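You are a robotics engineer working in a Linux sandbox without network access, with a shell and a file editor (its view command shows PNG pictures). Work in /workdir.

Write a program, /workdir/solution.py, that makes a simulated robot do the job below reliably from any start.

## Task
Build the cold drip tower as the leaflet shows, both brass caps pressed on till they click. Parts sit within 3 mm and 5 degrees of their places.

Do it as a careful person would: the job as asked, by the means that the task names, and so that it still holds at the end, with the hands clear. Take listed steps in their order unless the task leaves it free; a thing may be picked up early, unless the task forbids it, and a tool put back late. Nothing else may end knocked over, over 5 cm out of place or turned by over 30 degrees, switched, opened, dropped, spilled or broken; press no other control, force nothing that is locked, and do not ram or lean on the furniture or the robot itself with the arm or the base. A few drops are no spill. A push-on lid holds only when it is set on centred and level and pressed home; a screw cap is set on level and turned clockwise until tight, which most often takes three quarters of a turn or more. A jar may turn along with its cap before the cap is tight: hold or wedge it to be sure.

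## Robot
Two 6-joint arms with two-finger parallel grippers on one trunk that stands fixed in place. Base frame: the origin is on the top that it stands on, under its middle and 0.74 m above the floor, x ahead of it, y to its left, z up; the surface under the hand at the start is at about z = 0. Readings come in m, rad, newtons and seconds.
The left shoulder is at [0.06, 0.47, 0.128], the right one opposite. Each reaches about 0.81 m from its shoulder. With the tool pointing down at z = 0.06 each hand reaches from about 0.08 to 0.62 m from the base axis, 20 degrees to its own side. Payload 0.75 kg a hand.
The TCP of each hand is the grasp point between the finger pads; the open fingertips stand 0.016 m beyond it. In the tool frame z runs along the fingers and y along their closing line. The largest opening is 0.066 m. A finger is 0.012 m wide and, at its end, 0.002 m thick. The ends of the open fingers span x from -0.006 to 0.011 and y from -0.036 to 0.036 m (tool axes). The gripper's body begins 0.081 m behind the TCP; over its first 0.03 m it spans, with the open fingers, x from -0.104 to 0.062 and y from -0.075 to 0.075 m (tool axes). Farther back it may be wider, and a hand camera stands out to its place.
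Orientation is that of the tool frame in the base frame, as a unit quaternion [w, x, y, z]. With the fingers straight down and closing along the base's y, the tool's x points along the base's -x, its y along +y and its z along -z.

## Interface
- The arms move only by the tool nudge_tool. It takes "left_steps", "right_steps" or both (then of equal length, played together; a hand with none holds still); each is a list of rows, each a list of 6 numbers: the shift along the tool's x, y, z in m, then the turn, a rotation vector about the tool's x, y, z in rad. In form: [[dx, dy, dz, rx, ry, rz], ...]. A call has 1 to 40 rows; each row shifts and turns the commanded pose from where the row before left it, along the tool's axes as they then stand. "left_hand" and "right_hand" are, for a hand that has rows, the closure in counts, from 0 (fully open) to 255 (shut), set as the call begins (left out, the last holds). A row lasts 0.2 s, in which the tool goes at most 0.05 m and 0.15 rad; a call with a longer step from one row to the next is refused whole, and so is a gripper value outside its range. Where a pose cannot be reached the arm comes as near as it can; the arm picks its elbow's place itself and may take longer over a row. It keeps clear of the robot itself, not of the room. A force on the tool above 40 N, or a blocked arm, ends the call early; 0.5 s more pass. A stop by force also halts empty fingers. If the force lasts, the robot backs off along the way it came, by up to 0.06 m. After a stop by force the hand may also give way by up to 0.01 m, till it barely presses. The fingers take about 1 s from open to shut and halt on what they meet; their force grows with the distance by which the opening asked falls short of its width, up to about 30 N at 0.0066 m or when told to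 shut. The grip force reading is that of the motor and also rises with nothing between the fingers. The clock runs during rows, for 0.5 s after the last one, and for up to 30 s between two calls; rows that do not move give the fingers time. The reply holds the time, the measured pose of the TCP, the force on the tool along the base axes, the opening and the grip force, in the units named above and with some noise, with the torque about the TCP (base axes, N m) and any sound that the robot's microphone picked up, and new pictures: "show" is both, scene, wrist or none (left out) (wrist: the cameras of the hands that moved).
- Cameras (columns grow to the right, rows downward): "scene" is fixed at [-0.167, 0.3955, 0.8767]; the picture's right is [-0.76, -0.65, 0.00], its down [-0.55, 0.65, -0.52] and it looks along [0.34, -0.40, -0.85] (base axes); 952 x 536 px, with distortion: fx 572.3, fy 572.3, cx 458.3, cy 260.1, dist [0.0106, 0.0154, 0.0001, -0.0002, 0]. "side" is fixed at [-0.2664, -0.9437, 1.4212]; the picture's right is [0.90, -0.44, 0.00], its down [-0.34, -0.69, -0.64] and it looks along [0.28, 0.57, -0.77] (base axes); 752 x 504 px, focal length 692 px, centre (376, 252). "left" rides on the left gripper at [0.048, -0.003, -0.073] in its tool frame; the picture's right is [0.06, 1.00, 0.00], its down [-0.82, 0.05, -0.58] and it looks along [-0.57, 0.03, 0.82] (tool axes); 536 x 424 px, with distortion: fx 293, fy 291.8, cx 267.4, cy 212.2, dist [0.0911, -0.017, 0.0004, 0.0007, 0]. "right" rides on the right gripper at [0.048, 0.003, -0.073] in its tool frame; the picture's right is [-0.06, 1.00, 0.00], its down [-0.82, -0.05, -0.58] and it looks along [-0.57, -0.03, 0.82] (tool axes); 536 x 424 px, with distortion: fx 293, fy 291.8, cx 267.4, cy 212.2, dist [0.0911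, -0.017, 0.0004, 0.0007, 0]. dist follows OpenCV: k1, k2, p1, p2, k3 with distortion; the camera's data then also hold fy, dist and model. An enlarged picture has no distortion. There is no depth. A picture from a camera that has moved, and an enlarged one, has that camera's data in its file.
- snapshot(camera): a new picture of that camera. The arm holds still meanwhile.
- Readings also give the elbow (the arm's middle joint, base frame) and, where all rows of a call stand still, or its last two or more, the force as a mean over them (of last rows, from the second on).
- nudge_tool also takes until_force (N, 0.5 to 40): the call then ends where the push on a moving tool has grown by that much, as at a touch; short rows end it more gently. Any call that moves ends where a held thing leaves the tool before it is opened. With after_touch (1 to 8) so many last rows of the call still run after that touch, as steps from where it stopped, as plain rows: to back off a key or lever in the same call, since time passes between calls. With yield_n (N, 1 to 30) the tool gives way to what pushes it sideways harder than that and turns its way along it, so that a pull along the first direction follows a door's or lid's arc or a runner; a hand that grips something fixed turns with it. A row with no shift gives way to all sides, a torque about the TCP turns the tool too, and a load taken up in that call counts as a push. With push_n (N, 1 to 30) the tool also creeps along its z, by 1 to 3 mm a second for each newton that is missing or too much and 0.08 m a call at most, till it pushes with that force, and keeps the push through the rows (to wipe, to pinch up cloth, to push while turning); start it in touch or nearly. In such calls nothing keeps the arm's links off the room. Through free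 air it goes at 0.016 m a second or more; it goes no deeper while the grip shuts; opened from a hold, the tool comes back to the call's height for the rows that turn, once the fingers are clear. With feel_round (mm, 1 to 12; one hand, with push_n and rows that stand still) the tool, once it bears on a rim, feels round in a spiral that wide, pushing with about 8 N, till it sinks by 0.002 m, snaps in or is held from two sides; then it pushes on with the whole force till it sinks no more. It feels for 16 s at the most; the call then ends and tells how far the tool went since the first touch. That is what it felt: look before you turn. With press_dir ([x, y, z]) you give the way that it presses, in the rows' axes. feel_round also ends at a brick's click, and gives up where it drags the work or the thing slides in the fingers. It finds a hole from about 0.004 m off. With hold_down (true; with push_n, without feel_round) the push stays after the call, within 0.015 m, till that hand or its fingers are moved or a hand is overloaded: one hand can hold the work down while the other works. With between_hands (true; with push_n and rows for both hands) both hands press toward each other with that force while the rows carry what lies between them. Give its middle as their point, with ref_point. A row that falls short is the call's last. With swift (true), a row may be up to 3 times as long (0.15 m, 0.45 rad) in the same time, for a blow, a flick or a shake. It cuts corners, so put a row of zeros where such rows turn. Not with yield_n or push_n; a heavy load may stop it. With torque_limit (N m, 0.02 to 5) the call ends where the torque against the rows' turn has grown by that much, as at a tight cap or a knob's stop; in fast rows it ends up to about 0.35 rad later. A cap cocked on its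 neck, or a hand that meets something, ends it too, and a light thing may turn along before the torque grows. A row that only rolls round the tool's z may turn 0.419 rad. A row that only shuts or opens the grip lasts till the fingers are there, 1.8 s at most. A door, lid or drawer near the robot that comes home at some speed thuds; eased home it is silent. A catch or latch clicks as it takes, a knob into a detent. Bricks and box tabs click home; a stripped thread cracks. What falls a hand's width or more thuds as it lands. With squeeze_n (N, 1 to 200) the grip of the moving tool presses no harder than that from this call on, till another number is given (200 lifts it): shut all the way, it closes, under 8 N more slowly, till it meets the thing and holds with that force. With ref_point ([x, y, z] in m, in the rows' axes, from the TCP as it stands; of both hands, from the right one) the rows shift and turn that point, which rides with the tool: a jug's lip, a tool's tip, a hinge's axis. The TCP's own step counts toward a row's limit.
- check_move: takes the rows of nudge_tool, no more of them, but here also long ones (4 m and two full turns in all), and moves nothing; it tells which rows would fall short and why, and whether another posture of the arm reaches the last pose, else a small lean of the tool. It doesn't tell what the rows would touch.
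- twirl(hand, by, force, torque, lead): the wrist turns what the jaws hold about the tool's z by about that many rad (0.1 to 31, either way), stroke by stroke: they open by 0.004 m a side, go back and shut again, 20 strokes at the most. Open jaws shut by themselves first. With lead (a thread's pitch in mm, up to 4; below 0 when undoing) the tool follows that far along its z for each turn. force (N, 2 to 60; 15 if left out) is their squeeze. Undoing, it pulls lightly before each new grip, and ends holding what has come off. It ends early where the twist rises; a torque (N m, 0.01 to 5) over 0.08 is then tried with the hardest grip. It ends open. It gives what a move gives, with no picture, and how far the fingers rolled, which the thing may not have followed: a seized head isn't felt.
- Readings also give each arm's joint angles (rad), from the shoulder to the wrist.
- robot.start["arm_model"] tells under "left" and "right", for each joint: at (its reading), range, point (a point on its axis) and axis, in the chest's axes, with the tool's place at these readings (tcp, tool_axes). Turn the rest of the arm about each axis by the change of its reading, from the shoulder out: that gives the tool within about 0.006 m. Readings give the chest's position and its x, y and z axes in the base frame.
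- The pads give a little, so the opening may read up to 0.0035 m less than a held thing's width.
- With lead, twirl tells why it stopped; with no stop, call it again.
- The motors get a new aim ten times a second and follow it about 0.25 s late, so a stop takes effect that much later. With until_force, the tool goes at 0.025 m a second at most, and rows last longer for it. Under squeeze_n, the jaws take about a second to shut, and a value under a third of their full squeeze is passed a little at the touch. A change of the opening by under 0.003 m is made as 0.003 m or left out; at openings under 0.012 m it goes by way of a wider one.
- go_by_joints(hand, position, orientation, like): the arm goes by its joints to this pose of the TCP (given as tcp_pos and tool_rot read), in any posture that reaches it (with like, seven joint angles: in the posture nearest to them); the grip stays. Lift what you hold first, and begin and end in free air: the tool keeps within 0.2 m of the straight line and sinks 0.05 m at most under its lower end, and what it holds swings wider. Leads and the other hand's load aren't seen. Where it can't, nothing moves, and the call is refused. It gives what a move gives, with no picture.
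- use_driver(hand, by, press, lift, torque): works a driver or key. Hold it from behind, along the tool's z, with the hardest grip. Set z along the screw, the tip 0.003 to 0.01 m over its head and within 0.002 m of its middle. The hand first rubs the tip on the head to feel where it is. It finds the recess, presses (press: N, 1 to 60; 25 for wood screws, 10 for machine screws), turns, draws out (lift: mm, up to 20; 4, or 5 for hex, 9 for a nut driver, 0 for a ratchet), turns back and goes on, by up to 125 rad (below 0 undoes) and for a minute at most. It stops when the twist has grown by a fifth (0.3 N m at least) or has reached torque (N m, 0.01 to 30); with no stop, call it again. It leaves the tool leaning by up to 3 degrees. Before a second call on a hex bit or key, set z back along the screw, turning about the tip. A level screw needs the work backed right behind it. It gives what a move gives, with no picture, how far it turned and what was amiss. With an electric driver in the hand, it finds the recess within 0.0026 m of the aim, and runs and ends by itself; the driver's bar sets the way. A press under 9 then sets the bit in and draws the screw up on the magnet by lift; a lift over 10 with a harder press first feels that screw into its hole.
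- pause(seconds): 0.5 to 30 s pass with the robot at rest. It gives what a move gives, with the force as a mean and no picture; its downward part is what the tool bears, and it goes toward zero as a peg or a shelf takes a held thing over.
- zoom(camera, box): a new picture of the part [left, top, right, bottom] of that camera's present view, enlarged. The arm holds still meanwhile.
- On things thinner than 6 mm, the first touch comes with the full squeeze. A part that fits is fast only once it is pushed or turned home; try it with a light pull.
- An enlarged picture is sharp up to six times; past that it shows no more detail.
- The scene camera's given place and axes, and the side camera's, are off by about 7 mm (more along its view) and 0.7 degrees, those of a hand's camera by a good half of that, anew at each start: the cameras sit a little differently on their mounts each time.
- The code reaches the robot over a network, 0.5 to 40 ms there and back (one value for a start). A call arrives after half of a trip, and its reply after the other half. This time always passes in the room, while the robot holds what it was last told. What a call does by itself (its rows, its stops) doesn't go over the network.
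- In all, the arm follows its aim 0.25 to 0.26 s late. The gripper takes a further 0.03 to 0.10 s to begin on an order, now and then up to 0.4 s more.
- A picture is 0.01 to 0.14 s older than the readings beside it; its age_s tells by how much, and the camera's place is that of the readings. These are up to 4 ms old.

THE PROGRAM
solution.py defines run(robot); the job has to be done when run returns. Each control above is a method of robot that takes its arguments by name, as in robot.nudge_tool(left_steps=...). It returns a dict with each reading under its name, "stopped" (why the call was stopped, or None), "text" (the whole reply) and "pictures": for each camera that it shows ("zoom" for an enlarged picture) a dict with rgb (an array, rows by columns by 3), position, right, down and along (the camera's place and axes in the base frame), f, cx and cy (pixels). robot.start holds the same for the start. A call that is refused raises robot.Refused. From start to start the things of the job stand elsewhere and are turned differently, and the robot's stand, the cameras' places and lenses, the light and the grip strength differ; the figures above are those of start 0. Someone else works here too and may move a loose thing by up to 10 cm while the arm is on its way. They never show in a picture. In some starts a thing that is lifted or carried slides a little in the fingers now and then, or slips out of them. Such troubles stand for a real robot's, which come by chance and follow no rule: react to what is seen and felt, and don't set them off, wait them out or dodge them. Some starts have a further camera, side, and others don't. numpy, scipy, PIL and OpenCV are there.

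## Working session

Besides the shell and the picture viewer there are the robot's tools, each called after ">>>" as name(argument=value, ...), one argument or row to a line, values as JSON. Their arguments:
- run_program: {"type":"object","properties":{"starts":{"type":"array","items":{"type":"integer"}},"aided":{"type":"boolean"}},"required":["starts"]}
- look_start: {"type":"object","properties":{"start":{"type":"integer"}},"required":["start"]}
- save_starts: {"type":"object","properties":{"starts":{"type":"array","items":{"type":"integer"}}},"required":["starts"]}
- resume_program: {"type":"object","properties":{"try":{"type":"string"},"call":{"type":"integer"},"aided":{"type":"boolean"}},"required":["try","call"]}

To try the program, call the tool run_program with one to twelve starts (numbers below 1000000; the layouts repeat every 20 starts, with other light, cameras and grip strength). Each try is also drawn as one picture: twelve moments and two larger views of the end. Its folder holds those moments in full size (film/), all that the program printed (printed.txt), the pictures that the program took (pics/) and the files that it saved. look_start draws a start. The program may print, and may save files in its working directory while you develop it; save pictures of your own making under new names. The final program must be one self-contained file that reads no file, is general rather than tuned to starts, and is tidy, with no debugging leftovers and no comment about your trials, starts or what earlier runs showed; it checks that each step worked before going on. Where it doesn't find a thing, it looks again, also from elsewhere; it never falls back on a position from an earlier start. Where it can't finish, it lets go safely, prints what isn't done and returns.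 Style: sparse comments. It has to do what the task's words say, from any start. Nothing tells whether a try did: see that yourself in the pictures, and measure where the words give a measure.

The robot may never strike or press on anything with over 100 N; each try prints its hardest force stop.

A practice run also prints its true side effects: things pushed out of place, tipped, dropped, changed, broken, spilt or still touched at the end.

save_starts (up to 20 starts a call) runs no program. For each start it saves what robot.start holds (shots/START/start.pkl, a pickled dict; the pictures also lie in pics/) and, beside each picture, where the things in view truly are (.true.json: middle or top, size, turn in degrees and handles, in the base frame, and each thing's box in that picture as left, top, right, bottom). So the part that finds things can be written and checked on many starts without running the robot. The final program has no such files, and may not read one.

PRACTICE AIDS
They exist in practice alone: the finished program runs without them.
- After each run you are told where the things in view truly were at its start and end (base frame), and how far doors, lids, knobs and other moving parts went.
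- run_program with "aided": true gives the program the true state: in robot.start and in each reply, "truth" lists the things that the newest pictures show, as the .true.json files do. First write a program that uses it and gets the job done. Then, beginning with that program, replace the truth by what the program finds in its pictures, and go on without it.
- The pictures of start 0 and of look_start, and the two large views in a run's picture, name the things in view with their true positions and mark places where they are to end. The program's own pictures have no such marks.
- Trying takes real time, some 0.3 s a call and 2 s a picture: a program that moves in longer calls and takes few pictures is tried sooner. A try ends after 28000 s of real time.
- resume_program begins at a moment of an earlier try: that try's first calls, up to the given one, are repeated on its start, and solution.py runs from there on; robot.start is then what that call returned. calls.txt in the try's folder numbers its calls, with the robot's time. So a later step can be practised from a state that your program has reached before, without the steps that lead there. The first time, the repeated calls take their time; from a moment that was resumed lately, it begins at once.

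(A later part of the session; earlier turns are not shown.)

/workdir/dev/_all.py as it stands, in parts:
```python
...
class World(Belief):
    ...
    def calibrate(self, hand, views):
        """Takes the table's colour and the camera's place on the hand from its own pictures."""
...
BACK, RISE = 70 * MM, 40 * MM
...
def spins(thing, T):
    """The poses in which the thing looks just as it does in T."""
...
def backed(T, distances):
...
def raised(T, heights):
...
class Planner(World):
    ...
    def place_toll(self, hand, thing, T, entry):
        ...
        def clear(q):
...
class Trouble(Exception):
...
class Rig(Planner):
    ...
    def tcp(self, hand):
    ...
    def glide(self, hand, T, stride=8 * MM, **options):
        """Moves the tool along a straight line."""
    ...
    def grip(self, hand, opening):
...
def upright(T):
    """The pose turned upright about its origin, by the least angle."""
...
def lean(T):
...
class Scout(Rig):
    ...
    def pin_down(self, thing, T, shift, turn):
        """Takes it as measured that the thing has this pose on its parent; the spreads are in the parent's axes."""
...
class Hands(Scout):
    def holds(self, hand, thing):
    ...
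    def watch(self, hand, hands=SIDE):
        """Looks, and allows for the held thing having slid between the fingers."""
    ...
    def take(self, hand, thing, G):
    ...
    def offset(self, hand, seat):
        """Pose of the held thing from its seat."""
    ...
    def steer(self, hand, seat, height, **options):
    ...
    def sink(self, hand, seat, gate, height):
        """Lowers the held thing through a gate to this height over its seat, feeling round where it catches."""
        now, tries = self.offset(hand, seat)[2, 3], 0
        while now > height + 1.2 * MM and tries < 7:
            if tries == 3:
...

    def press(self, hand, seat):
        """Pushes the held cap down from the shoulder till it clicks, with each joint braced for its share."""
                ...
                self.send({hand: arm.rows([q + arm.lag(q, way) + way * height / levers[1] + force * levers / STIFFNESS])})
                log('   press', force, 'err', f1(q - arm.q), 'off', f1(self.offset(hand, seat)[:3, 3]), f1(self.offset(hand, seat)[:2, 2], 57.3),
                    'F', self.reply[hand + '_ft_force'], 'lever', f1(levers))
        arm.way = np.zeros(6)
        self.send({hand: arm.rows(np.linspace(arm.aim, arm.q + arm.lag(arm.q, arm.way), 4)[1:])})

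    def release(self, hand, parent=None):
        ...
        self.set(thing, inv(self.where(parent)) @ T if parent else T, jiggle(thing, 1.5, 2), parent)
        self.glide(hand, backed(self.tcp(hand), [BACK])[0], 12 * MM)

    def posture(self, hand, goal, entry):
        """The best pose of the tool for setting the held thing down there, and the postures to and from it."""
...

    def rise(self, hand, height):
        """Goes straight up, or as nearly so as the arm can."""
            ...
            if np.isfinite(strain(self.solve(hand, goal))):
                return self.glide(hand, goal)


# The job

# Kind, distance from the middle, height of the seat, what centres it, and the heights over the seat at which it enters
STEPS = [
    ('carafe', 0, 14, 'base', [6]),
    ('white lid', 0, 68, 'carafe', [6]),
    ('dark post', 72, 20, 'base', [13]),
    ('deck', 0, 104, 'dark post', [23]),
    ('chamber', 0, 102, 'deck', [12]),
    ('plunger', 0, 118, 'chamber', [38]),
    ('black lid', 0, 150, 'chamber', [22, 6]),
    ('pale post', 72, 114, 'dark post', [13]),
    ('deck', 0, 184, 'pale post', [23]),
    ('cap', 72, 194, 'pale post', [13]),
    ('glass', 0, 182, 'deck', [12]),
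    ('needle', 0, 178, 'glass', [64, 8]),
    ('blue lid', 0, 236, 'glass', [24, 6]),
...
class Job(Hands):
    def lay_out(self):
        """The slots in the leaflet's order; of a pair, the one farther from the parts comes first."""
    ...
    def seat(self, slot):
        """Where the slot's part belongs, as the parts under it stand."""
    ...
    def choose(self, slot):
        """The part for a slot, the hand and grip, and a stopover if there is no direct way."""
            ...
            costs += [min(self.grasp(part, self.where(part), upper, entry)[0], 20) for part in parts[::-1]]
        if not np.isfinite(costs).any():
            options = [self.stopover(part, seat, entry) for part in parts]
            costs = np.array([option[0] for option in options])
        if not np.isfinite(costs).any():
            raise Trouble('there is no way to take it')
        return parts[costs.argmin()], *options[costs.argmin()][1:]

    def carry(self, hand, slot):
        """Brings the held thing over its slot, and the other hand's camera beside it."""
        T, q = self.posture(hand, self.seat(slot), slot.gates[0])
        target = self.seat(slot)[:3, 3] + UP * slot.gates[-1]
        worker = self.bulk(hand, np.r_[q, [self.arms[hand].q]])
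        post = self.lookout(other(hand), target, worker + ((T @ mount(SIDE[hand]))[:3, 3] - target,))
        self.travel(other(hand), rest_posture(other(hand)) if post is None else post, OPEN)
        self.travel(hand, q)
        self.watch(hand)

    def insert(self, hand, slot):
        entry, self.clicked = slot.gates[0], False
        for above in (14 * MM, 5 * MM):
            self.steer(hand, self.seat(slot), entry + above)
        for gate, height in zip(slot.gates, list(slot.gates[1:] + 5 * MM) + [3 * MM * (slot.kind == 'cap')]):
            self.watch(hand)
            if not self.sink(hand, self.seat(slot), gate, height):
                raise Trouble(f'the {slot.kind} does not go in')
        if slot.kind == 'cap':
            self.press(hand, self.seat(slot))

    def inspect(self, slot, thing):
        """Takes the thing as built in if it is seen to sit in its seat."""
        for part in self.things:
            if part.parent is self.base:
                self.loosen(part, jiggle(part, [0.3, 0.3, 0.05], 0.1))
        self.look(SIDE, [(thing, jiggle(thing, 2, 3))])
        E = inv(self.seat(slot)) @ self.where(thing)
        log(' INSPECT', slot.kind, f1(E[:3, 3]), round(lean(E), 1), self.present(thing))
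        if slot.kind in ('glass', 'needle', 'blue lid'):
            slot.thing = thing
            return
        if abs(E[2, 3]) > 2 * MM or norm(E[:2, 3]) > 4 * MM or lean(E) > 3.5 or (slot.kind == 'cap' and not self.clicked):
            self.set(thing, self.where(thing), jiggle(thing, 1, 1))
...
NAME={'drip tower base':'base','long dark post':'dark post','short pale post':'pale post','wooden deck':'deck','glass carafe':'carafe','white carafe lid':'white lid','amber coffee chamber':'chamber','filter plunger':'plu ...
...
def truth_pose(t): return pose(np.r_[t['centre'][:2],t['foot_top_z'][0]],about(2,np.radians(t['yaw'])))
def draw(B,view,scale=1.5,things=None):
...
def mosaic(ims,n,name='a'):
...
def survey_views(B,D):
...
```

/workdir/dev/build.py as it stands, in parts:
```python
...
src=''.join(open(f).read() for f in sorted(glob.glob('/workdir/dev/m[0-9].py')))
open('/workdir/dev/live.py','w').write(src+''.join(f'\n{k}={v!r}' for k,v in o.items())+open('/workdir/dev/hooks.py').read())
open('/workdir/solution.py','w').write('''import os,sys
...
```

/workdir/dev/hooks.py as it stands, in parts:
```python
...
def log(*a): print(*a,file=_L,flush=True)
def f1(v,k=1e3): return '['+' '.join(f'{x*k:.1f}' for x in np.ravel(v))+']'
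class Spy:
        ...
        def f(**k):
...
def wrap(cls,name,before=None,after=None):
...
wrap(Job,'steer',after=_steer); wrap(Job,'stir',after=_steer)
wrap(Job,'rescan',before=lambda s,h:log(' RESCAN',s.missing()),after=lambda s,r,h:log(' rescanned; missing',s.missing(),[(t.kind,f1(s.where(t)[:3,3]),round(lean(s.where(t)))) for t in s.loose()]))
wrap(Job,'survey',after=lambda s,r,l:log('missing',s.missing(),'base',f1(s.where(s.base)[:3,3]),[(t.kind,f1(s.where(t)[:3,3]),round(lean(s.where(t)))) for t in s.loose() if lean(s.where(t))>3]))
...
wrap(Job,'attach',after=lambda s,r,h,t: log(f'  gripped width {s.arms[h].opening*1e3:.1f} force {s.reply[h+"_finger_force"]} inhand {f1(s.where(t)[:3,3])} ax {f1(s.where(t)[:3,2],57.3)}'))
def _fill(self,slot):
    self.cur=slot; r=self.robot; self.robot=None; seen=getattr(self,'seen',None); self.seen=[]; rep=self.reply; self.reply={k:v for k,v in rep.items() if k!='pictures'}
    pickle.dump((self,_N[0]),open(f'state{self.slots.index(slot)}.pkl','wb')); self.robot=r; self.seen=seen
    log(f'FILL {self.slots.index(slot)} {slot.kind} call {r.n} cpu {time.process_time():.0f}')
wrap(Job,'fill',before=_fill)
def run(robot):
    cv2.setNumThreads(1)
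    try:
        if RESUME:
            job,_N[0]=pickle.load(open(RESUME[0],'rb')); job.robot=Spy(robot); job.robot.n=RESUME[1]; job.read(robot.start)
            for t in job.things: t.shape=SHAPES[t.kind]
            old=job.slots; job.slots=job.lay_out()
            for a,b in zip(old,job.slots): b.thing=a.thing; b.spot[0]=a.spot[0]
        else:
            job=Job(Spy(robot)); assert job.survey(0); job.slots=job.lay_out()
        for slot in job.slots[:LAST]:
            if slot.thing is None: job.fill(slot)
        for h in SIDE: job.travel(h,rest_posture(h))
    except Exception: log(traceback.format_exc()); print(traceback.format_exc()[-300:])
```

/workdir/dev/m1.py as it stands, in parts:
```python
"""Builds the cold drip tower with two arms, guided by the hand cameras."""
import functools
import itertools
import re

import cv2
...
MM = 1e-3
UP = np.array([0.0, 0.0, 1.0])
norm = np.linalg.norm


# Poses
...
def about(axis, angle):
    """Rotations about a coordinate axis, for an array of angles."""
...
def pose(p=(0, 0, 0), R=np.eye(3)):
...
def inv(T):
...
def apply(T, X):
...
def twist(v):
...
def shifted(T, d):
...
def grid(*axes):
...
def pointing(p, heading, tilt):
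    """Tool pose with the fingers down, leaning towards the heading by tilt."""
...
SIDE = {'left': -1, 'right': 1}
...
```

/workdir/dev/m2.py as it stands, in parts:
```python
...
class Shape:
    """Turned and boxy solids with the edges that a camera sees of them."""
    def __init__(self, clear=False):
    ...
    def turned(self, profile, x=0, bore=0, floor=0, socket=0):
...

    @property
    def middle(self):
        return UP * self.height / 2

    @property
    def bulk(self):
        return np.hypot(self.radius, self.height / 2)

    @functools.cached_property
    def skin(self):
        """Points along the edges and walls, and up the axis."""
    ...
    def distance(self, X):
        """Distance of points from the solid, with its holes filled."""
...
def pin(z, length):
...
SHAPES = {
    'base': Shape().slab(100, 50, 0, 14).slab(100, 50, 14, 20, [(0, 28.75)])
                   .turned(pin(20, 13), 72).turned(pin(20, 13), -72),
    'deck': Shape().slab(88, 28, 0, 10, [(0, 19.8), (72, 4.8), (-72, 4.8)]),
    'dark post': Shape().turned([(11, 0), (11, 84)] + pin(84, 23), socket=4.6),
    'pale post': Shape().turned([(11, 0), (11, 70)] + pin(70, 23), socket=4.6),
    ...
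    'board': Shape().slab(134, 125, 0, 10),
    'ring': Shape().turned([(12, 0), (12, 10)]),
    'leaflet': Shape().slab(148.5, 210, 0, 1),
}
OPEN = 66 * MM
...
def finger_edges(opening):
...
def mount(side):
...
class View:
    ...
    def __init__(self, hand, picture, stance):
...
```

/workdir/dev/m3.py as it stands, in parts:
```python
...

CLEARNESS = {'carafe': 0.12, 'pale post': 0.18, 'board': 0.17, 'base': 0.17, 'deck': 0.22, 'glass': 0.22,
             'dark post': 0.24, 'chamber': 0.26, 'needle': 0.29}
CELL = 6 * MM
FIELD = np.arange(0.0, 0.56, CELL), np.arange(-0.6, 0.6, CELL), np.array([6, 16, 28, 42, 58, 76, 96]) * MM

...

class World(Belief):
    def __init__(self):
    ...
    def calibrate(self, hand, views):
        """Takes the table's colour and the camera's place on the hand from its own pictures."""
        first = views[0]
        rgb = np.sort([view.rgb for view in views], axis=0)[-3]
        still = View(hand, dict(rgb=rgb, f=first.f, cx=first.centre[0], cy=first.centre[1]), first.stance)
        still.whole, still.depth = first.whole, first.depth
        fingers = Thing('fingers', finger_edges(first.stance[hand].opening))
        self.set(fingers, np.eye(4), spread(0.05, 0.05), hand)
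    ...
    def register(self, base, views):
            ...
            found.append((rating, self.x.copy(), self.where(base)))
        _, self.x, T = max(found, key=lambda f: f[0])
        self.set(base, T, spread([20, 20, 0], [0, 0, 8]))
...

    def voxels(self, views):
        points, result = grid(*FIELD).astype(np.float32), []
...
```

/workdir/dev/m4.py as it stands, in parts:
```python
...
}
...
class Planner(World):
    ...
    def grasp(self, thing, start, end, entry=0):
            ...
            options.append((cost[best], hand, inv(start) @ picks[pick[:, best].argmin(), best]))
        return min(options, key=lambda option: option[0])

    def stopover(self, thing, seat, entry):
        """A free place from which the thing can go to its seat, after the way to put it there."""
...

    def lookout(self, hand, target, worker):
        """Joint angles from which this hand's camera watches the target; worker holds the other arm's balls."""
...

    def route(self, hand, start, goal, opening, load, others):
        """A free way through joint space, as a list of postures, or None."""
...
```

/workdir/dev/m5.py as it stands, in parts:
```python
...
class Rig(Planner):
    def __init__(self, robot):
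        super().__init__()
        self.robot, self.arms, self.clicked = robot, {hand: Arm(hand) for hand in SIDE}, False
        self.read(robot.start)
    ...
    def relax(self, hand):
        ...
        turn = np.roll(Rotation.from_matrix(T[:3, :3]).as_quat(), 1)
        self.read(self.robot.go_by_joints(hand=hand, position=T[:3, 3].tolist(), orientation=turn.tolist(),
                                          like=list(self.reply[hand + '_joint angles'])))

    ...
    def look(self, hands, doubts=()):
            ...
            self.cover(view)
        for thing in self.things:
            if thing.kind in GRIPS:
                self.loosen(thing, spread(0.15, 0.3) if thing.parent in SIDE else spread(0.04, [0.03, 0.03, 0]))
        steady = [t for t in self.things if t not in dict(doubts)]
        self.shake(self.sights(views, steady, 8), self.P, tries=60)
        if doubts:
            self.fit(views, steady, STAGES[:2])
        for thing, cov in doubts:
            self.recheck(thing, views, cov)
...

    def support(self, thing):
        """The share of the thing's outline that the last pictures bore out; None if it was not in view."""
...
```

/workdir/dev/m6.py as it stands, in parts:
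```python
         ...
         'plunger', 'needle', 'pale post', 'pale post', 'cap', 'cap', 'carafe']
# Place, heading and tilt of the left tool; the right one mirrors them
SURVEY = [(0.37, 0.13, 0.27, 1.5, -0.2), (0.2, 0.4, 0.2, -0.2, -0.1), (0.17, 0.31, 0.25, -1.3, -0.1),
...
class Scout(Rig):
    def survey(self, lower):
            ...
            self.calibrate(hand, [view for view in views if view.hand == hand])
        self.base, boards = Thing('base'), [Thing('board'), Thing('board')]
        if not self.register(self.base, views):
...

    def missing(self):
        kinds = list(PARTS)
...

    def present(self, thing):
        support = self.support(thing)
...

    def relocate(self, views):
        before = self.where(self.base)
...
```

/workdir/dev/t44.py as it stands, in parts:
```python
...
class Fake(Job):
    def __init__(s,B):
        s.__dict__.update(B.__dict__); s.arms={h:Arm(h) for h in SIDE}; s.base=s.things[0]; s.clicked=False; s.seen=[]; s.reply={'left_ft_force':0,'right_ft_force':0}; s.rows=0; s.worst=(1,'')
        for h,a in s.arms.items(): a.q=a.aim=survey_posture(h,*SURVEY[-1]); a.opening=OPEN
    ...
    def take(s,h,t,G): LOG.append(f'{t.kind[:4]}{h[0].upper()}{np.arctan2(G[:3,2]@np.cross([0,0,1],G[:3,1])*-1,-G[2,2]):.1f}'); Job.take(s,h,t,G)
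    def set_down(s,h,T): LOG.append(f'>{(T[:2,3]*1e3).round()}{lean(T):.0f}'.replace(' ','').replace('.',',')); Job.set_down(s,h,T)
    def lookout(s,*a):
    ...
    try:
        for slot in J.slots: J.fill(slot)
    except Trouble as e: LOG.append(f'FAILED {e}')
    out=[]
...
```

View /workdir/v/a.png

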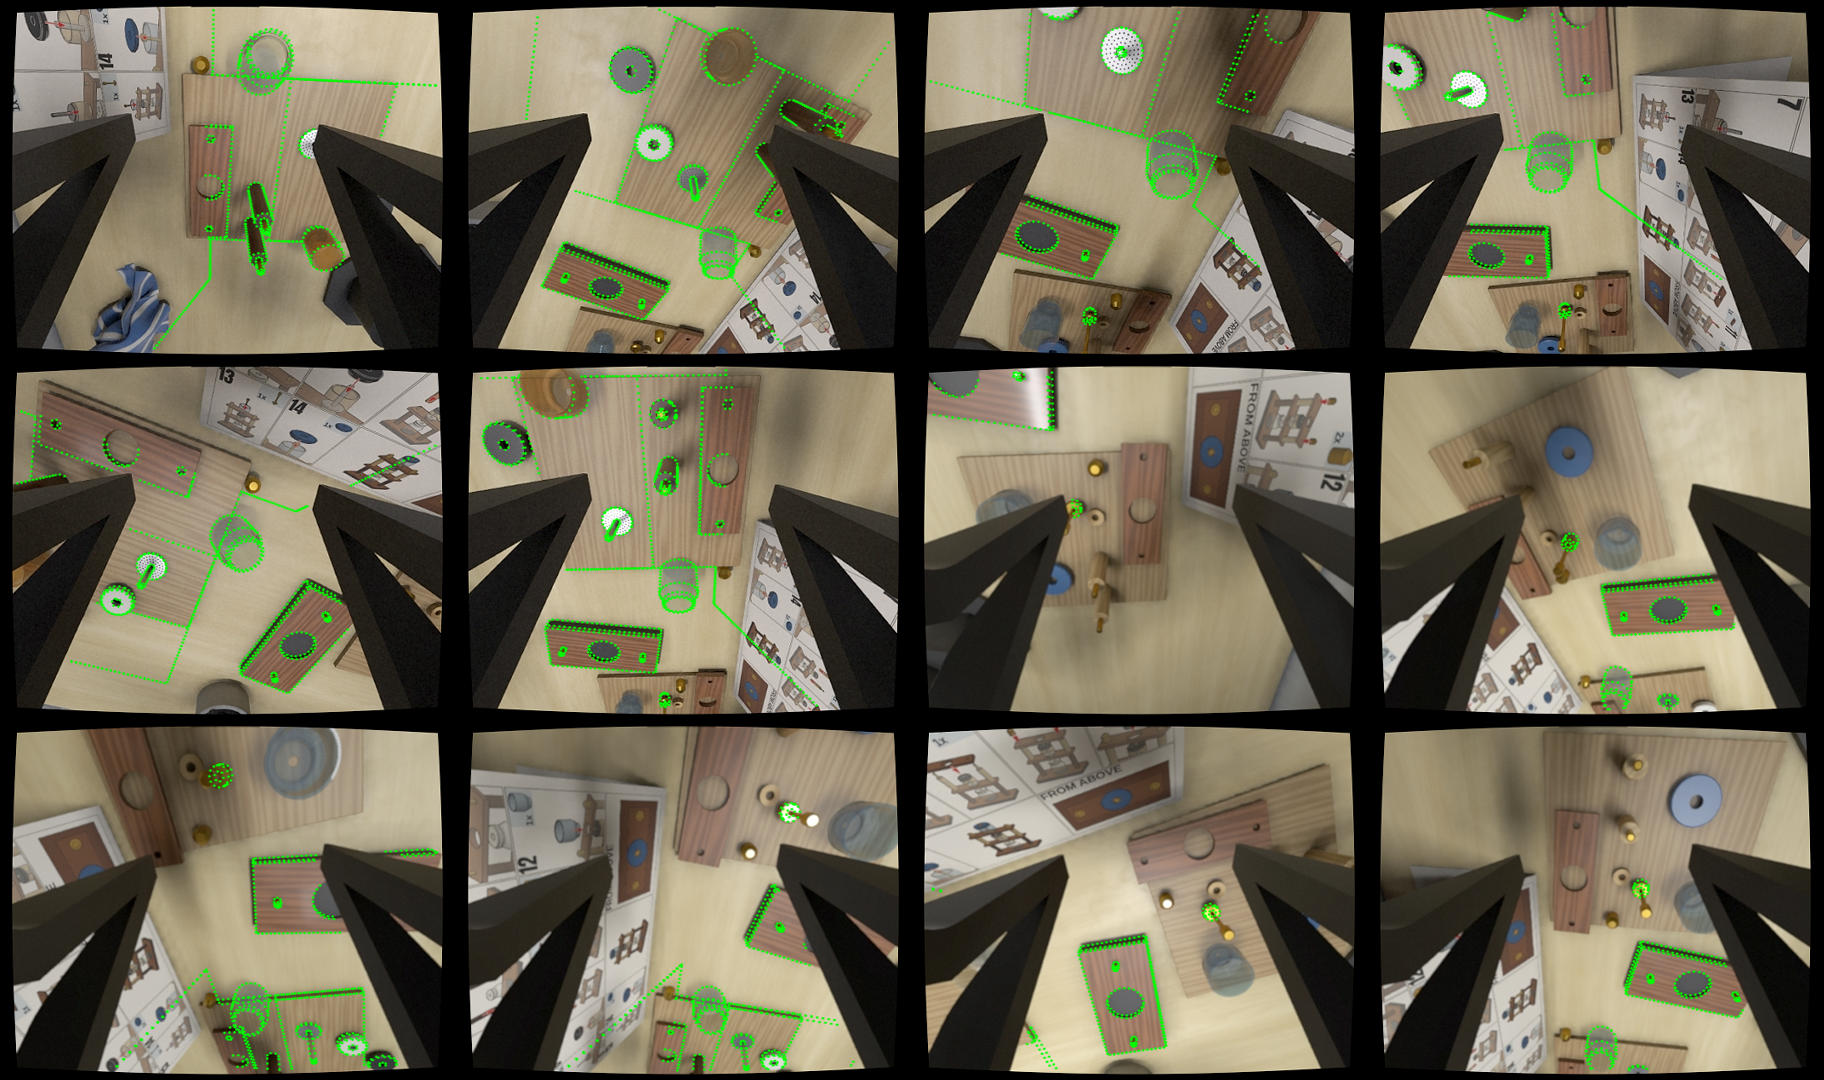

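```bash
cd /workdir/dev; python3 - <<'E'
def sub(f,a,b,n=1):
    s=open(f).read(); assert s.count(a)>=1,(f,a); open(f,'w').write(s.replace(a,b) if n==0 else s.replace(a,b,n))
def cut(f,a,b,new):
    s=open(f).read(); i=s.index(a); j=s.index(b,i) if b else len(s); open(f,'w').write(s[:i]+new+s[j:])
sub('m1.py','import functools\n','import contextlib\nimport functools\n')
sub('m2.py',"""    'ring': Shape().turned([(12, 0), (12, 10)]),
""","""    'ring': Shape().turned([(12, 0), (12, 10)]),
    'peg': Shape().turned(pin(0, 12)),
""")
sub('m3.py',"'glass': 0.22,\n             'dark post': 0.24, 'chamber': 0.26, 'needle': 0.29}","'dark post': 0.24,\n             'chamber': 0.26, 'glass': 0.29, 'needle': 0.29}")
sub('m3.py',"CELL = 6 * MM\n","SURE, LIKELY = 0.75, 0.45\nCELL = 6 * MM\n")
cut('m3.py','    def voxels(self, views):',None,'''    def voxels(self, views, level=0):
        """Pixels and weights, for each view, of a grid over this level."""
        points, result = (grid(*FIELD) + UP * level).astype(np.float32), []
        for view in views:
            X = apply(inv(self.frames(view)[0][0]).astype(np.float32), points)
            u = view.project(X)
            weight = (view.free[view.index(u)] & (X[:, 2] > 0.03)) / (1 + ((X * X).sum(1) / 0.1) ** 2)
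            result.append((tuple(i.astype(np.int16) for i in view.index(u, 2)), weight))
        return level, result

    def stages(self, thing, views):
        """For each view: the camera, the poses of the other things and the likeness to the thing's colour."""
        return [(view, camera, {t: found[t][0] for t in self.things}, view.likeness(thing.kind, self.white[view.hand]))
                for view in views for (camera, _), found in [self.frames(view)]]

    def match(self, thing, T, stages, cov, rounds=2, **effort):
        """Refines a guess at a thing's pose by its edges, with the rest held; rates it by edges and colour."""
        for k in range(rounds):
            sights = [Sight(view, camera, thing, {**scene, thing: T}) for view, camera, scene, _ in stages]
            sights = sorted((s for s in sights if len(s.X) >= 10), key=lambda s: -len(s.X))[:7]
            move, rating = search(sights, cov / 6 ** k, self.rng, **effort)
            T = T @ twist(move)
        inner, colours = apply(T, 0.88 * thing.shape.skin + 0.12 * thing.shape.middle), [[0]]
        for view, camera, _, likeness in stages:
            u = view.project(apply(inv(camera), inner))
            colours.append(likeness[view.index(u[view.free[view.index(u)]], 2)])
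        rating *= np.concatenate(colours).mean() * (0.8 if T[2, 2] < -0.7 else 1) * (len(sights) > 1)
        return rating / CLEARNESS.get(thing.kind, 0.33), T

    def air(self, thing, T):
        """Distance of the thing from the nearest other one or the table; below zero where it reaches in."""
        gaps = [apply(T, thing.shape.skin)[:, 2].min()]
        for other in self.things:
            if other.parent not in SIDE and other is not thing and not ('post' in thing.kind and other.kind == 'peg'):
                between = inv(self.where(other)) @ T
                gaps += [other.shape.distance(apply(between, thing.shape.skin)).min(),
                         thing.shape.distance(apply(inv(between), other.shape.skin)).min()]
        return min(gaps)

    def find(self, thing, views, voxels, allowed=None):
        """Looks for a thing all over a level; returns how well it was seen, about 1 for well, and its pose."""
        shape, stages, (level, pixels) = thing.shape, self.stages(thing, views), voxels
        heat = votes(shape, [stage[3] for stage in stages], pixels)
        cells = grid(*FIELD[:2], [level]).reshape(*heat.shape[1:], 3)
        heat *= allowed(cells) if allowed else 1
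        for other in self.things:
            if other.kind in (thing.kind, 'leaflet'):
                heat[:, other.shape.distance(apply(inv(self.where(other)), cells + UP * 0.02)) < 15 * MM] = 0
        cov, best = spread([9, 6, 5], [3, 3, 8]) if shape.slabs else spread([6, 6, 5], [12, 12, 0]), (0, None)
        for _ in range(5):
            spot = cells[np.unravel_index(heat.max(0).argmax(), heat.shape[1:])]
            close, nearest = norm(cells - spot, axis=-1) < 0.6 * shape.bulk + CELL, facing(stages, spot)
            ranks = heat[:, close].max(1)
            guesses = [self.match(thing, shifted(T, cells[close][k]), nearest[:6], cov, 1, tries=100)
                       for T, rank, k in zip(rests(shape), ranks, heat[:, close].argmax(1))
                       if rank > max(0.7 * ranks.max(), 0.05)]
            guesses = [T for _, T in sorted(guesses, key=first, reverse=True)[:2]]
            for T in guesses + [T @ shape.flip for T in guesses[:not shape.slabs]]:
                rating, T = self.match(thing, T, nearest, cov / 2, 3)
                best = max(best, (rating * np.interp(abs(self.air(thing, T)), [3 * MM, 10 * MM], [1, 0]), T), key=first)
            if best[0] > SURE and thing.kind != 'board':
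                break
            heat[:, close] = 0
        return best

    def probe(self, thing, views, T):
        """Like find, for a thing that may have fallen onto this seat."""
        stages, cov = facing(self.stages(thing, views), T[:3, 3]), spread([4, 4, 5], [10, 10, 3])
        return max((self.match(thing, shifted(guess, UP * height), stages, cov, 3)
                    for guess in (T, T @ thing.shape.flip) for height in (0, 8 * MM, 20 * MM)), key=first)
''')
sub('m3.py','''class World(Belief):''','''def facing(stages, spot):
    """The nearest stages that have this spot in view."""
    stages = sorted(stages, key=lambda s: norm(s[1][:3, 3] - spot))
    return [s for s in stages if s[0].whole[s[0].index(s[0].project(apply(inv(s[1]), spot)))]][:9]


class World(Belief):''')
sub('m3.py','max(found, key=lambda f: f[0])','max(found, key=first)')
sub('m1.py','import itertools\n','import itertools\nimport operator\n')
sub('m1.py','norm = np.linalg.norm\n','norm = np.linalg.norm\nfirst = operator.itemgetter(0)\n')
sub('m3.py','''        first = views[0]
        rgb = np.sort([view.rgb for view in views], axis=0)[-3]
        still = View(hand, dict(rgb=rgb, f=first.f, cx=first.centre[0], cy=first.centre[1]), first.stance)
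        still.whole, still.depth = first.whole, first.depth
        fingers = Thing('fingers', finger_edges(first.stance[hand].opening))''','''        view = views[0]
        rgb = np.sort([v.rgb for v in views], axis=0)[-3]
        still = View(hand, dict(rgb=rgb, f=view.f, cx=view.centre[0], cy=view.centre[1]), view.stance)
        still.whole, still.depth = view.whole, view.depth
        fingers = Thing('fingers', finger_edges(view.stance[hand].opening))''')
sub('m2.py','''    @functools.cached_property
    def skin''','''    @property
    def flip(self):
        return pose(2 * self.middle, about(0, np.pi))

    @functools.cached_property
    def skin''')
sub('m4.py','return min(options, key=lambda option: option[0])','return min(options, key=first)')
cut('m4.py','    def stopover(self','    def lookout(','''    def havens(self, thing):
        """Free places on the table and the boards, as poses in which the thing rests there."""
        ways = [T for T in rests(thing.shape) if abs(T[2, 2] - 0.5 * (thing.kind != 'needle')) < 0.6]
        for _ in range(1500):
            level, T = self.rng.choice([0, 10 * MM]), ways[self.rng.integers(len(ways)) * self.rng.integers(2)]
            T = shifted(T, [self.rng.uniform(0.12, 0.42), self.rng.normal(0, 0.15), level - 5 * MM])
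            skin = apply(T, thing.shape.skin)
            if (self.room(skin + UP * 25 * MM, 0, thing).min() > 20 * MM
                    and self.room(skin * [1, 1, 0] + UP * (level + 2 * MM), 0, thing).max() < 3 * MM
                    and self.air(thing, shifted(T, UP * 25 * MM)) > 20 * MM):
                yield T

    def stopover(self, thing, seat, entry):
        """A free place from which the thing can go to its seat, after the way to put it there."""
        options = []
        for T in itertools.islice(self.havens(thing), 120):
            cost, hand, G = self.grasp(thing, self.where(thing), T)
            cost += self.grasp(thing, T, seat, entry)[0] if np.isfinite(cost) else 0
            options.append((cost + 1 - T[2, 2], hand, G, T))
            if np.isfinite([option[0] for option in options]).sum() > 5:
                break
        return min(options, key=first, default=(np.inf,))

''')
cut('m5.py','''        for thing in self.things:
            if thing.kind in GRIPS:''','        steady =','''        for thing in self.things:
            if thing.parent in SIDE:
                self.loosen(thing, spread(0.15, 0.3))
            elif thing.kind in GRIPS:
                self.loosen(thing, spread(0.04, [0.03, 0.03, 0]))
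            elif thing.kind in ('base', 'board'):
                self.loosen(thing, spread([0.15, 0.15, 0], [0, 0, 0.05]))
''')
cut('m5.py','    def support(self, thing):',None,'''    def present(self, *things):
        """Whether the last pictures bore out enough of these things' outlines, as far as they were in view."""
        sights = [s for s in self.seen if s.thing in things]
        return sum(len(s.X) * (s.support - (0.22 if s.thing.shape.clear else 0.3)) for s in sights) >= 0
''')
sub('m5.py',"""        self.read(self.robot.go_by_joints(hand=hand, position=T[:3, 3].tolist(), orientation=turn.tolist(),
                                          like=list(self.reply[hand + '_joint angles'])))""","""        with contextlib.suppress(self.robot.Refused):
            self.read(self.robot.go_by_joints(hand=hand, position=T[:3, 3].tolist(), orientation=turn.tolist(),
                                              like=list(self.reply[hand + '_joint angles'])))""")
sub('m5.py',"self.robot, self.arms, self.clicked = robot, {hand: Arm(hand) for hand in SIDE}, False","self.robot, self.arms = robot, {hand: Arm(hand) for hand in SIDE}\n        self.clicked, self.seen = False, []")

cut('m6.py',"        self.base, boards = Thing",'    def missing(','''        found = self.locate(views)
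        for key in itertools.product(SIDE, range(len(SURVEY))):
            self.drop(key)
        return found

    def locate(self, views):
        self.base, boards = Thing('base'), {hand: Thing('board') for hand in SIDE}
        if not self.register(self.base, views):
            return False
        voxels, middle = self.voxels(views), self.where(self.base)[1, 3]
        for hand, board in boards.items():
            rating, T = self.find(board, views, voxels, lambda cells: (middle - cells[..., 1]) * SIDE[hand] > 0.1)
            if rating < LIKELY:
                return False
            T = pose(T[:3, 3] * [1, 1, 0], about(2, np.arctan(T[1, 0] / T[0, 0])))
            self.set(board, T, spread([3, 3, 0], [0, 0, 1]))
        for hand, kind, x, y in HOLDERS:
            self.set(Thing(kind), pose(np.array([x, y, 10]) * MM), spread([1, 1, 0], 0), boards[hand])
        leaflet, middle = Thing('leaflet'), sum(self.where(board)[:3, 3] for board in boards.values()) / 2
        self.set(leaflet, pose(middle + [0.232, 0.005, 0.133], about(1, -np.pi / 3)), spread([8, 10, 8], [0.5, 2, 0.5]))
        self.shake(self.sights(views, [leaflet]), self.P, tries=400)
        self.accept(self.fit(views, [*boards.values(), leaflet, self.base])[0])
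        self.gather(views, LIKELY)
        return True

''')
sub('m6.py','''# Place, heading''','''# What stands on each board to hold the posts and the needle, and where, in mm
HOLDERS = [('left', 'peg', 30, 30), ('left', 'peg', 30, 90), ('right', 'peg', 30, -30), ('right', 'peg', 30, -90),
           ('right', 'ring', 30, 40)]
# Place, heading''')
cut('m6.py','    def present(self','    def relocate(','''    def tower(self):
        return [self.base] + [thing for thing in self.things if thing.parent is self.base]

    def gather(self, views, least, seats=()):
        """Finds the missing parts: on the table, on the base and the decks, or on one of the seats."""
        levels = [0] + [self.where(t)[2, 3] + t.shape.slabs[-1][1][2] - 5 * MM for t in self.tower() if t.shape.slabs]
        voxels, base, found = functools.cache(lambda level: self.voxels(views, level)), inv(self.where(self.base)), []

        def on_tower(cells):
            return (abs(apply(base, cells)[..., :2]) < [0.105, 0.055]).all(-1)

        for thing in map(Thing, self.missing()):
            best = max([(0, None)] + [self.probe(thing, views, T) for kind, T in seats if kind == thing.kind], key=first)
            for level in levels:
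                if best[0] < SURE:
                    best = max(best, self.find(thing, views, voxels(level), on_tower if level else None), key=first)
            if best[0] > least:
                self.set(thing, best[1], jiggle(thing, 3, 4))
                self.recheck(thing, views, jiggle(thing, 2, 2))
                found.append(thing)
        self.accept(self.fit(views, self.things)[0])
        for thing in found:
            self.settle(thing)

    def sweep(self, hand):
        """Pictures of the whole table, from places that differ each time."""
        views = []
        for station in SURVEY:
            varied = station + self.rng.normal(0, [0.015, 0.015, 0, 0.1, 0.05], (12, 5))
            varied[:, 2] += np.linspace(0, 0.12, 12)
            q = np.array([survey_posture(hand, *row) for row in varied])
            q = q[np.isfinite(strain(q))]
            for goal in q[self.room(*self.balls(hand, q, OPEN)).min(-1) > 25 * MM][:1]:
                self.travel(hand, goal, OPEN)
                views += self.look([hand])
        return views

    def circle(self, hand):
        """Pictures of the tower's top and foot from several sides."""
        views, top = [], max(self.where(t)[2, 3] + t.shape.height for t in self.tower())
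        self.travel(other(hand), rest_posture(other(hand)))
        for height, turn in ((top - 0.02, -1), (top - 0.02, 1), (top / 2, 0)):
            away = about(2, turn) @ [0.3, -SIDE[hand], 0]
            post = self.lookout(hand, self.where(self.base)[:3, 3] + UP * height, self.bulk(other(hand)), away)
            if post is not None:
                self.travel(hand, post, OPEN)
                views += self.look([hand])
        return views

    def rescan(self, hand, seats):
        """Looks again, keeping high, and finds anew what is not where it was."""
        views, self.floor = [], 0.125
        try:
            for way, hand, least in ((self.sweep, hand, SURE), (self.circle, hand, SURE),
                                     (self.circle, other(hand), SURE), (self.sweep, other(hand), LIKELY)):
                views += way(hand)
                self.seen = self.fit(views, self.things)[1]
                if not self.present(self.base):
                    self.relocate(views)
                for thing in self.loose():
                    if not self.present(thing):
                        self.forget(thing)
                self.gather(views, least, seats)
                if not self.missing():
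                    break
        finally:
            self.floor = 0

''')
cut('m4.py','    def lookout(','    def route(','''    def lookout(self, hand, target, others, side):
        """Joint angles from which this hand's camera sees the target past the other arm, at best from this side."""
        heading, tilt, reach = grid(np.arange(24) * np.pi / 12, (0.1, 0.35, 0.6, 0.85), (0.17, 0.22, 0.28, 0.35)).T
        camera = mount(SIDE[hand])
        T = pointing(target, heading, tilt) @ pose(-apply(camera, np.outer(reach, [0, -0.25, 0.97])))
        eye = (T @ camera)[:, :3, 3]
        ray = (eye - target) / reach[:, None]
        cost = self.toll(hand, T[:, None], OPEN, others=others)
        line = target + ray[:, None] * np.linspace(0.045, 0.16, 9)[:, None]
        blocked = np.maximum(0, 1 - self.room(line, 0, others=(others[0], others[1] - 15 * MM)).min(1) / 0.022)
        cost += 3 * blocked + 10 * reach + 4 * (ray[:, 2] - 0.55) ** 2 + side(ray[:, :2] / norm(ray[:, :2], axis=1)[:, None])
        return self.solve(hand, T[cost.argmin()]) if np.isfinite(cost.min()) else None

''')
sub('m4.py','''"""Joint angles from which this hand's camera sees the target past the other arm, at best from this side."""''','''"""Joint angles from which this hand's camera sees the target past the other arm; side rates its bearings."""''')
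sub('m6.py','''            away = about(2, turn) @ [0.3, -SIDE[hand], 0]
            post = self.lookout(hand, self.where(self.base)[:3, 3] + UP * height, self.bulk(other(hand)), away)
''','''            target, away = self.where(self.base)[:3, 3] + UP * height, about(2, turn)[:2, 1] * SIDE[hand]
            post = self.lookout(hand, target, self.bulk(other(hand)), lambda bearings: 3 * bearings @ away)
''')
E
python3 t44.py 32 2>&1 | tail -3
```

```text
  File "/workdir/dev/t44.py", line 24, in lookout
    r=Job.lookout(s,*a)
TypeError: Planner.lookout() missing 1 required positional argument: 'side'
```

```bash
cd /workdir/dev; python3 - <<'E'
def sub(f,a,b,n=1):
    s=open(f).read(); assert s.count(a)>=1,(f,a); open(f,'w').write(s.replace(a,b) if n==0 else s.replace(a,b,n))
def cut(f,a,b,new):
    s=open(f).read(); i=s.index(a); j=s.index(b,i) if b else len(s); open(f,'w').write(s[:i]+new+s[j:])
sub('m2.py','return pose(2 * self.middle, about(0, np.pi))','return pose() if self.slabs else pose(2 * self.middle, about(0, np.pi))')
sub('m3.py','guesses[:not shape.slabs]]','guesses[:1]]')
sub('m6.py','''        self.gather(views, LIKELY)
        return True
''','''        self.gather(views, LIKELY)
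        self.stale = bool(self.missing())
        return True

    def lose(self, thing):
        self.forget(thing)
        self.stale = True
''')
sub('m6.py','''                if not self.missing():
                    break
''','''                if not self.missing():
                    break
            self.stale = False
''')
sub('m7.py','''                self.forget(thing)
                raise Trouble(f'the {thing.kind} is not where it was')''','''                self.lose(thing)
                raise Trouble(f'the {thing.kind} is not where it was')''')
sub('m7.py','''            self.forget(thing)
            raise Trouble(f'the {thing.kind} is not in the grip')
        self.home = planned
''','''            self.lose(thing)
            raise Trouble(f'the {thing.kind} is not in the grip')
        self.taken = self.where(thing), self.tcp(hand)
''')
sub('m7.py','while now > height + 1.2 * MM and tries < 7:','while now > height + (1.2 if tries < 2 else 2.5) * MM and tries < 7:')
cut('m7.py',"                log('   press'","        arm.way = np.zeros(6)","")
sub('m7.py','''        self.glide(hand, backed(self.tcp(hand), [BACK])[0], 12 * MM)
''','''        with contextlib.suppress(Trouble):
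            self.glide(hand, backed(self.tcp(hand), [BACK])[0], 12 * MM)
''')
cut('m7.py','    def posture(self','    def rise(','''    def posture(self, hand, goals, entry):
        """The best pose of the tool for setting the held thing on the first goal it can, and the postures round it."""
        thing = self.arms[hand].load
        for goal in goals:
            places = spins(thing, goal) @ inv(self.where(thing))
            tolls = self.place_toll(hand, thing, places, entry)
            if np.isfinite(tolls.min()):
                T = places[tolls.argmin()]
                return T, self.solve(hand, np.concatenate([raised(T, [entry + RISE, 0]), backed(T, [BACK])]))
        raise Trouble(f'there is no way to set down the {thing.kind}')

    def refuges(self, thing):
        """Where to put the held thing back: as it stood, on a free place, or as it now lies in the hand."""
        home, T = self.taken
        if home[2, 3] < 25 * MM and thing.shape.height < 70 * MM:
            yield home
        yield from itertools.islice(self.havens(thing), 60)
        T = T @ self.where(thing)
        yield shifted(T, UP * (apply(home, thing.shape.skin)[:, 2].min() - apply(T, thing.shape.skin)[:, 2].min()))

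    def set_down(self, hand, goals):
        thing = self.arms[hand].load
        self.watch(hand, [hand])
        T, q = self.posture(hand, (shifted(goal, UP * 2 * MM) for goal in goals), 0)
        goal = T @ self.where(thing)
        self.travel(hand, q)
        self.watch(hand, [hand])
        for height, learn in ((8 * MM, True), (-3 * MM, False)):
            self.glide(hand, shifted(goal, UP * height) @ inv(self.where(thing)), 5 * MM, learn=learn)
        self.release(hand)
        self.look([hand], [(thing, jiggle(thing, 3, 4))])
        if not self.present(thing):
            self.lose(thing)

''')
sub('m7.py','''                return self.glide(hand, goal)

''','''                return self.glide(hand, goal)

    def recover(self, hand):
        """Puts back what the hand holds and lifts it clear."""
        arm = self.arms[hand]
        for attempt in range(5):
            with contextlib.suppress(Trouble):
                if arm.load:
                    self.grip(hand, 0)
                if arm.load and self.holds(hand, arm.load) and attempt < 3:
                    self.rise(hand, 70 * MM)
                    self.set_down(hand, self.refuges(arm.load))
                elif arm.load:
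                    self.lose(arm.load)
                    arm.load = None
                self.grip(hand, max(arm.opening, 30 * MM))
                return self.rise(hand, max(0.15 - self.tcp(hand)[2, 3], 40 * MM))

''')
cut('m7.py','''        if not np.isfinite(costs).any():
            raise Trouble('there is no way to take it')''',None,'''        if not np.isfinite(costs).any():
            for part in parts:
                self.lose(part)
            raise Trouble('there is no way to take it')
        return parts[costs.argmin()], *options[costs.argmin()][1:]

    def carry(self, hand, slot):
        """Brings the held thing over its slot, and the other hand's camera beside it."""
        T, q = self.posture(hand, [self.seat(slot)], slot.gates[0])
        target = self.seat(slot)[:3, 3] + UP * slot.gates[-1]
        bearing = ((T @ mount(SIDE[hand]))[:3, 3] - target)[:2]
        post = self.lookout(other(hand), target, self.bulk(hand, np.r_[q, [self.arms[hand].q]]),
                            lambda bearings: 2.5 * (bearings @ bearing / norm(bearing) + 0.35) ** 2)
        self.travel(other(hand), rest_posture(other(hand)) if post is None else post, OPEN)
        self.travel(hand, q)
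        self.watch(hand)
        if not self.present(*self.tower()):
            self.stale = True
            raise Trouble('the tower is not where it was')

    def insert(self, hand, slot):
        cap, self.clicked = slot.kind == 'cap', False
        for above in (14 * MM, 5 * MM):
            self.steer(hand, self.seat(slot), slot.gates[0] + above)
        try:
            for gate, height in zip(slot.gates, list(slot.gates[1:] + 5 * MM) + [3 * MM * cap]):
                self.watch(hand)
                if not self.sink(hand, self.seat(slot), gate, height):
                    raise Trouble('it does not go in')
            if cap:
                self.press(hand, self.seat(slot))
        except Trouble:
            if not (cap and self.clicked):
                raise
        if cap and not self.clicked:
            raise Trouble('it does not click')

    def sits(self, slot, thing):
        E = inv(self.seat(slot)) @ self.where(thing)
        return abs(E[2, 3]) < 2 * MM and norm(E[:2, 3]) < 4 * MM and lean(E) < 3.5

    def adopt(self, slot, thing):
        """Counts the thing as built in; from now on it goes with the base."""
        base, seat = inv(self.where(self.base)), self.seat(slot)
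        if thing.parent is None:
            self.set(thing, base @ self.where(thing), jiggle(thing, 1, 1), self.base)
        T = base @ seat @ pose(R=upright(inv(seat) @ self.where(thing))[:3, :3])
        self.pin_down(thing, T, [0.7, 0.7, 0.2], [0.15, 0.15, 99])
        slot.thing = thing

    def inspect(self, slot, thing):
        for part in self.tower()[1:]:
            self.loosen(part, jiggle(part, [0.3, 0.3, 0.05], 0.1))
        self.look(SIDE, [(thing, jiggle(thing, 2, 3))])
        if slot.kind == 'cap' or (self.present(thing) and self.sits(slot, thing)):
            return self.adopt(slot, thing)
        if self.present(thing):
            self.set(thing, self.where(thing), jiggle(thing, 1, 1))
        else:
            self.lose(thing)
        raise Trouble('it does not sit right')

    def fill(self, slot):
        """One go at building a part in; it may end with the part at a stopover."""
        if self.stale or not self.loose([slot.kind]):
            self.rescan(self.hand, [(slot.kind, self.seat(slot))])
        for thing in self.loose([slot.kind]):
            if slot.kind != 'cap' and self.sits(slot, thing):
                return self.adopt(slot, thing)
        thing, self.hand, G, stopover = self.choose(slot)
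        self.take(self.hand, thing, G)
        if stopover is not None:
            return self.set_down(self.hand, [stopover])
        self.carry(self.hand, slot)
        self.insert(self.hand, slot)
        self.release(self.hand, self.base)
        self.inspect(slot, thing)

    def build(self):
        """Builds the tower; returns the kinds of the parts that are not in place."""
        self.hand = 'left'
        if not any(self.survey(lower) for lower in (0, 0.02, 0.04)):
            raise Trouble('the base and the boards are not seen')
        self.slots = self.lay_out()
        for slot in self.slots:
            for _ in range(10):
                try:
                    if slot.thing is None:
                        self.fill(slot)
                except Trouble as trouble:
                    print(f'{slot.kind}: {trouble}')
                    self.recover(self.hand)
            if slot.thing is None:
                break
        return self.review()

    def review(self):
        """Looks the tower over and takes the hands away."""
        views = []
        for hand in SIDE:
            with contextlib.suppress(Trouble):
                views += self.circle(hand)
        for hand in SIDE:
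            with contextlib.suppress(Trouble):
                self.travel(hand, rest_posture(hand))
        self.seen = self.fit(views, self.things)[1]
        return [slot.kind for slot in self.slots if slot.thing is None or not self.present(slot.thing)]


def run(robot):
    job = Job(robot)
    try:
        undone = job.build()
        print('Not in place: ' + ', '.join(undone) if undone else 'The tower is built and both caps have clicked.')
    except (Trouble, robot.Refused) as trouble:
        print(f'The tower is not finished: {trouble}')
        with contextlib.suppress(robot.Refused):
            job.recover(job.hand)
''')

cut('hooks.py','def _fill(self,slot):',None,'''def _fill(self,slot):
    if getattr(self,'cur',None) is not slot:
        self.cur=slot; r=self.robot; self.robot=None; seen=self.seen; self.seen=[]; rep=self.reply; self.reply={k:v for k,v in rep.items() if k!='pictures'}
        pickle.dump((self,_N[0]),open(f'state{self.slots.index(slot)}.pkl','wb')); self.robot=r; self.seen=seen
        log(f'FILL {self.slots.index(slot)} {slot.kind} call {r.n} cpu {time.process_time():.0f}')
    if self.slots.index(slot)>=LAST: raise StopIteration
wrap(Job,'fill',before=_fill)
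def sup(s,t):
    S=[x for x in s.seen if x.thing is t]; return np.average([x.support for x in S],weights=[len(x.X) for x in S]) if S else -1
def _sits(s,r,slot,t):
    E=inv(s.seat(slot))@s.where(t)
    if norm(E[:3,3])<0.04: log(' SITS',r,slot.kind,f1(E[:3,3]),round(lean(E),1),f'{sup(s,t):.2f}')
wrap(Job,'sits',after=_sits)
wrap(Job,'review',after=lambda s,r:log('REVIEW',r,' '.join(f'{x.kind[:5]}{sup(s,x.thing):.2f}' for x in s.slots if x.thing)))
wrap(Job,'press',after=lambda s,r,h,seat:log('   pressed',s.clicked,f1(s.offset(h,seat)[:3,3])))
wrap(Job,'lookout',after=lambda s,r,*a:r is None and log('  NO LOOKOUT'))
def _finder(name):
    wrap(Job,name,after=lambda s,r,t,*a:hasattr(s,'slots') and log('   ',name,t.kind,f'{r[0]:.2f}',r[1] is not None and (f1(r[1][:3,3]),round(lean(r[1])))))
_finder('find'); _finder('probe')
_init=Trouble.__init__
def _tr(self,msg): _init(self,msg); log('  TROUBLE',msg[:110])
Trouble.__init__=_tr
_run=run
def run(robot):
    cv2.setNumThreads(1)
    if RESUME:
        def init(job,spy):
            old,_N[0]=pickle.load(open(RESUME[0],'rb')); job.__dict__.update(old.__dict__); job.robot=spy; spy.n=RESUME[1]; job.read(robot.start)
            for t in job.things: t.shape=SHAPES[t.kind]
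            job.survey=lambda l:True; job.lay_out=lambda:old.slots
        def getstate(job): return {k:v for k,v in job.__dict__.items() if k not in ('survey','lay_out')}
        Job.__init__=init; Job.__getstate__=getstate
    try: _run(Spy(robot))
    except StopIteration: pass
    except Exception: log(traceback.format_exc()); print(traceback.format_exc()[-300:])
''')
sub('hooks.py',"before=lambda s,h:log(' RESCAN',s.missing()),after=lambda s,r,h:","before=lambda s,*a:log(' RESCAN',s.missing()),after=lambda s,r,*a:")
sub('t44.py',"s.worst=(1,'')","s.worst=(1,''); s.stale=False; s.hand='left'")
sub('t44.py',"def set_down(s,h,T): LOG.append(f'>{(T[:2,3]*1e3).round()}{lean(T):.0f}'.replace(' ','').replace('.',',')); Job.set_down(s,h,T)","def set_down(s,h,Ts): Ts=list(Ts); T=Ts[0]; LOG.append(f'>{(T[:2,3]*1e3).round()}{lean(T):.0f}'.replace(' ','').replace('.',',')); Job.set_down(s,h,Ts)\n    def survey(s,l): return True\n    def rescan(s,*a): raise KeyError('rescan')")
sub('t44.py',"""        for slot in J.slots: J.fill(slot)
    except Trouble as e""","""        LOG.append(str(J.build()))
    except (Trouble,KeyError) as e""")
E
cat > t31.py <<'E'
from lib import *
import _all
R={}
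def survey(st,seed=0):
    s,D=data.survey(st); B=Scout.__new__(Scout); World.__init__(B); B.rng=np.random.default_rng(seed); views=survey_views(B,D); t=time.time()
    for h in SIDE: B.calibrate(h,[v for v in views if v.hand==h])
    out=[]; f=B.find
    def find(th,*a):
        r=f(th,*a); R.setdefault(th.kind,[]).append(r[0])
        if r[0]<0.75: out.append(f'{th.kind} r{r[0]:.2f}')
        return r
    B.find=find; ok=B.locate(views); del B.find
    e=B.where(B.base)[:3,3]-truth_pose(s['truth'][0])[:3,3]
    for th in B.loose():
        T=B.where(th); c=apply(T,th.shape.middle)-e; tilt=lean(T)
        tr=min([x for x in s['truth'] if NAME[x['name']]==th.kind],key=lambda x:norm(c-x['centre'])); d=norm(c-tr['centre'])*1e3
        if (d>4 or abs(tilt-tr['tilt'])>8) and not (th.kind=='cap' and d>50): out.append(f"{th.kind} d{d:.0f} tilt {tilt:.0f}/{tr['tilt']}")
    b=[B.where(t)[:2,3] for t in B.things if t.kind=='board']
    print(st,ok,B.missing(),out,((b[0]-b[1])*1e3).round() if ok else '',round(time.time()-t),flush=True)
    for key in itertools.product(SIDE, range(len(SURVEY))): pass
    pickle.dump(B,open(f'/tmp/W{st}.pkl','wb'))
    return s,B,views
if __name__=='__main__':
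    a=[int(x) for x in sys.argv[2:]]
    for st in a: s,B,views=survey(st,int(sys.argv[1]))
    if len(a)==1: mosaic([draw(B,views[k],0.85) for k in (0,4,6,10,12,16,1,5,7,11,13,17)],4)
    else: print({k:np.percentile(v,[0,50]).round(2).tolist() for k,v in R.items()})
E
(python3 t31.py 0 $(seq 20 29) > /tmp/a.txt 2>&1 &  python3 t31.py 0 $(seq 30 39) > /tmp/b.txt 2>&1; wait); cat /tmp/a.txt /tmp/b.txt | cut -c1-600
```

```text
20 True [] ['board r0.58'] [  1. 520.] 41
21 True [] ['glass r0.75', 'glass r0.01', 'needle r0.75', 'needle r0.05'] [  2. 520.] 56
22 True [] [] [ -3. 520.] 44
23 True [] [] [ -2. 520.] 41
24 True [] [] [  1. 520.] 35
25 True [] ['deck r0.66', 'deck r0.33'] [  4. 520.] 36
26 True [] ['dark post d4 tilt 0/0', 'chamber d4 tilt 0/0', 'pale post d4 tilt 0/0'] [ -5. 520.] 26
27 True [] [] [  4. 521.] 46
28 True [] [] [  2. 520.] 43
29 True [] [] [  1. 518.] 45
{'board': [0.58, 1.08], 'deck': [0.33, 1.05], 'blue lid': [1.03, 1.05], 'white lid': [0.95, 1.01], 'black lid': [0.89, 1.03], 'dark post': [0.9, 1.01], 'glass': [0.01, 0.96], 'chamber': [1.01, 1.06], 'plunger': [0.88, 1.01], 'needle': [0.05, 1.02], 'pale post': [0.89, 1.03], 'cap': [0.85, 1.07], 'carafe': [0.87, 1.01]}
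30 True [] ['carafe r0.73', 'carafe r0.04', 'white lid d4 tilt 0/0', 'dark post d4 tilt 0/0', 'chamber d5 tilt 0/0'] [  6. 520.] 45
31 True [] [] [ -2. 529.] 44
32 True [] [] [ -1. 520.] 41
33 True [] [] [  2. 520.] 36
34 True [] [] [ -1. 520.] 43
35 True [] [] [  2. 520.] 39
36 True [] [] [  0. 520.] 35
37 True [] ['cap r0.71', 'cap r0.08'] [ -0. 520.] 47
38 True [] [] [ -3. 511.] 45
39 True [] [] [ -2. 520.] 41
{'board': [0.77, 1.07], 'deck': [0.96, 1.07], 'blue lid': [0.95, 1.06], 'white lid': [0.81, 1.02], 'black lid': [0.92, 1.0], 'dark post': [0.94, 1.04], 'glass': [0.81, 1.07], 'chamber': [1.0, 1.11], 'plunger': [0.88, 1.06], 'needle': [0.97, 1.0], 'pale post': [0.91, 1.05], 'cap': [0.08, 1.07], 'carafe': [0.04, 1.02]}
```

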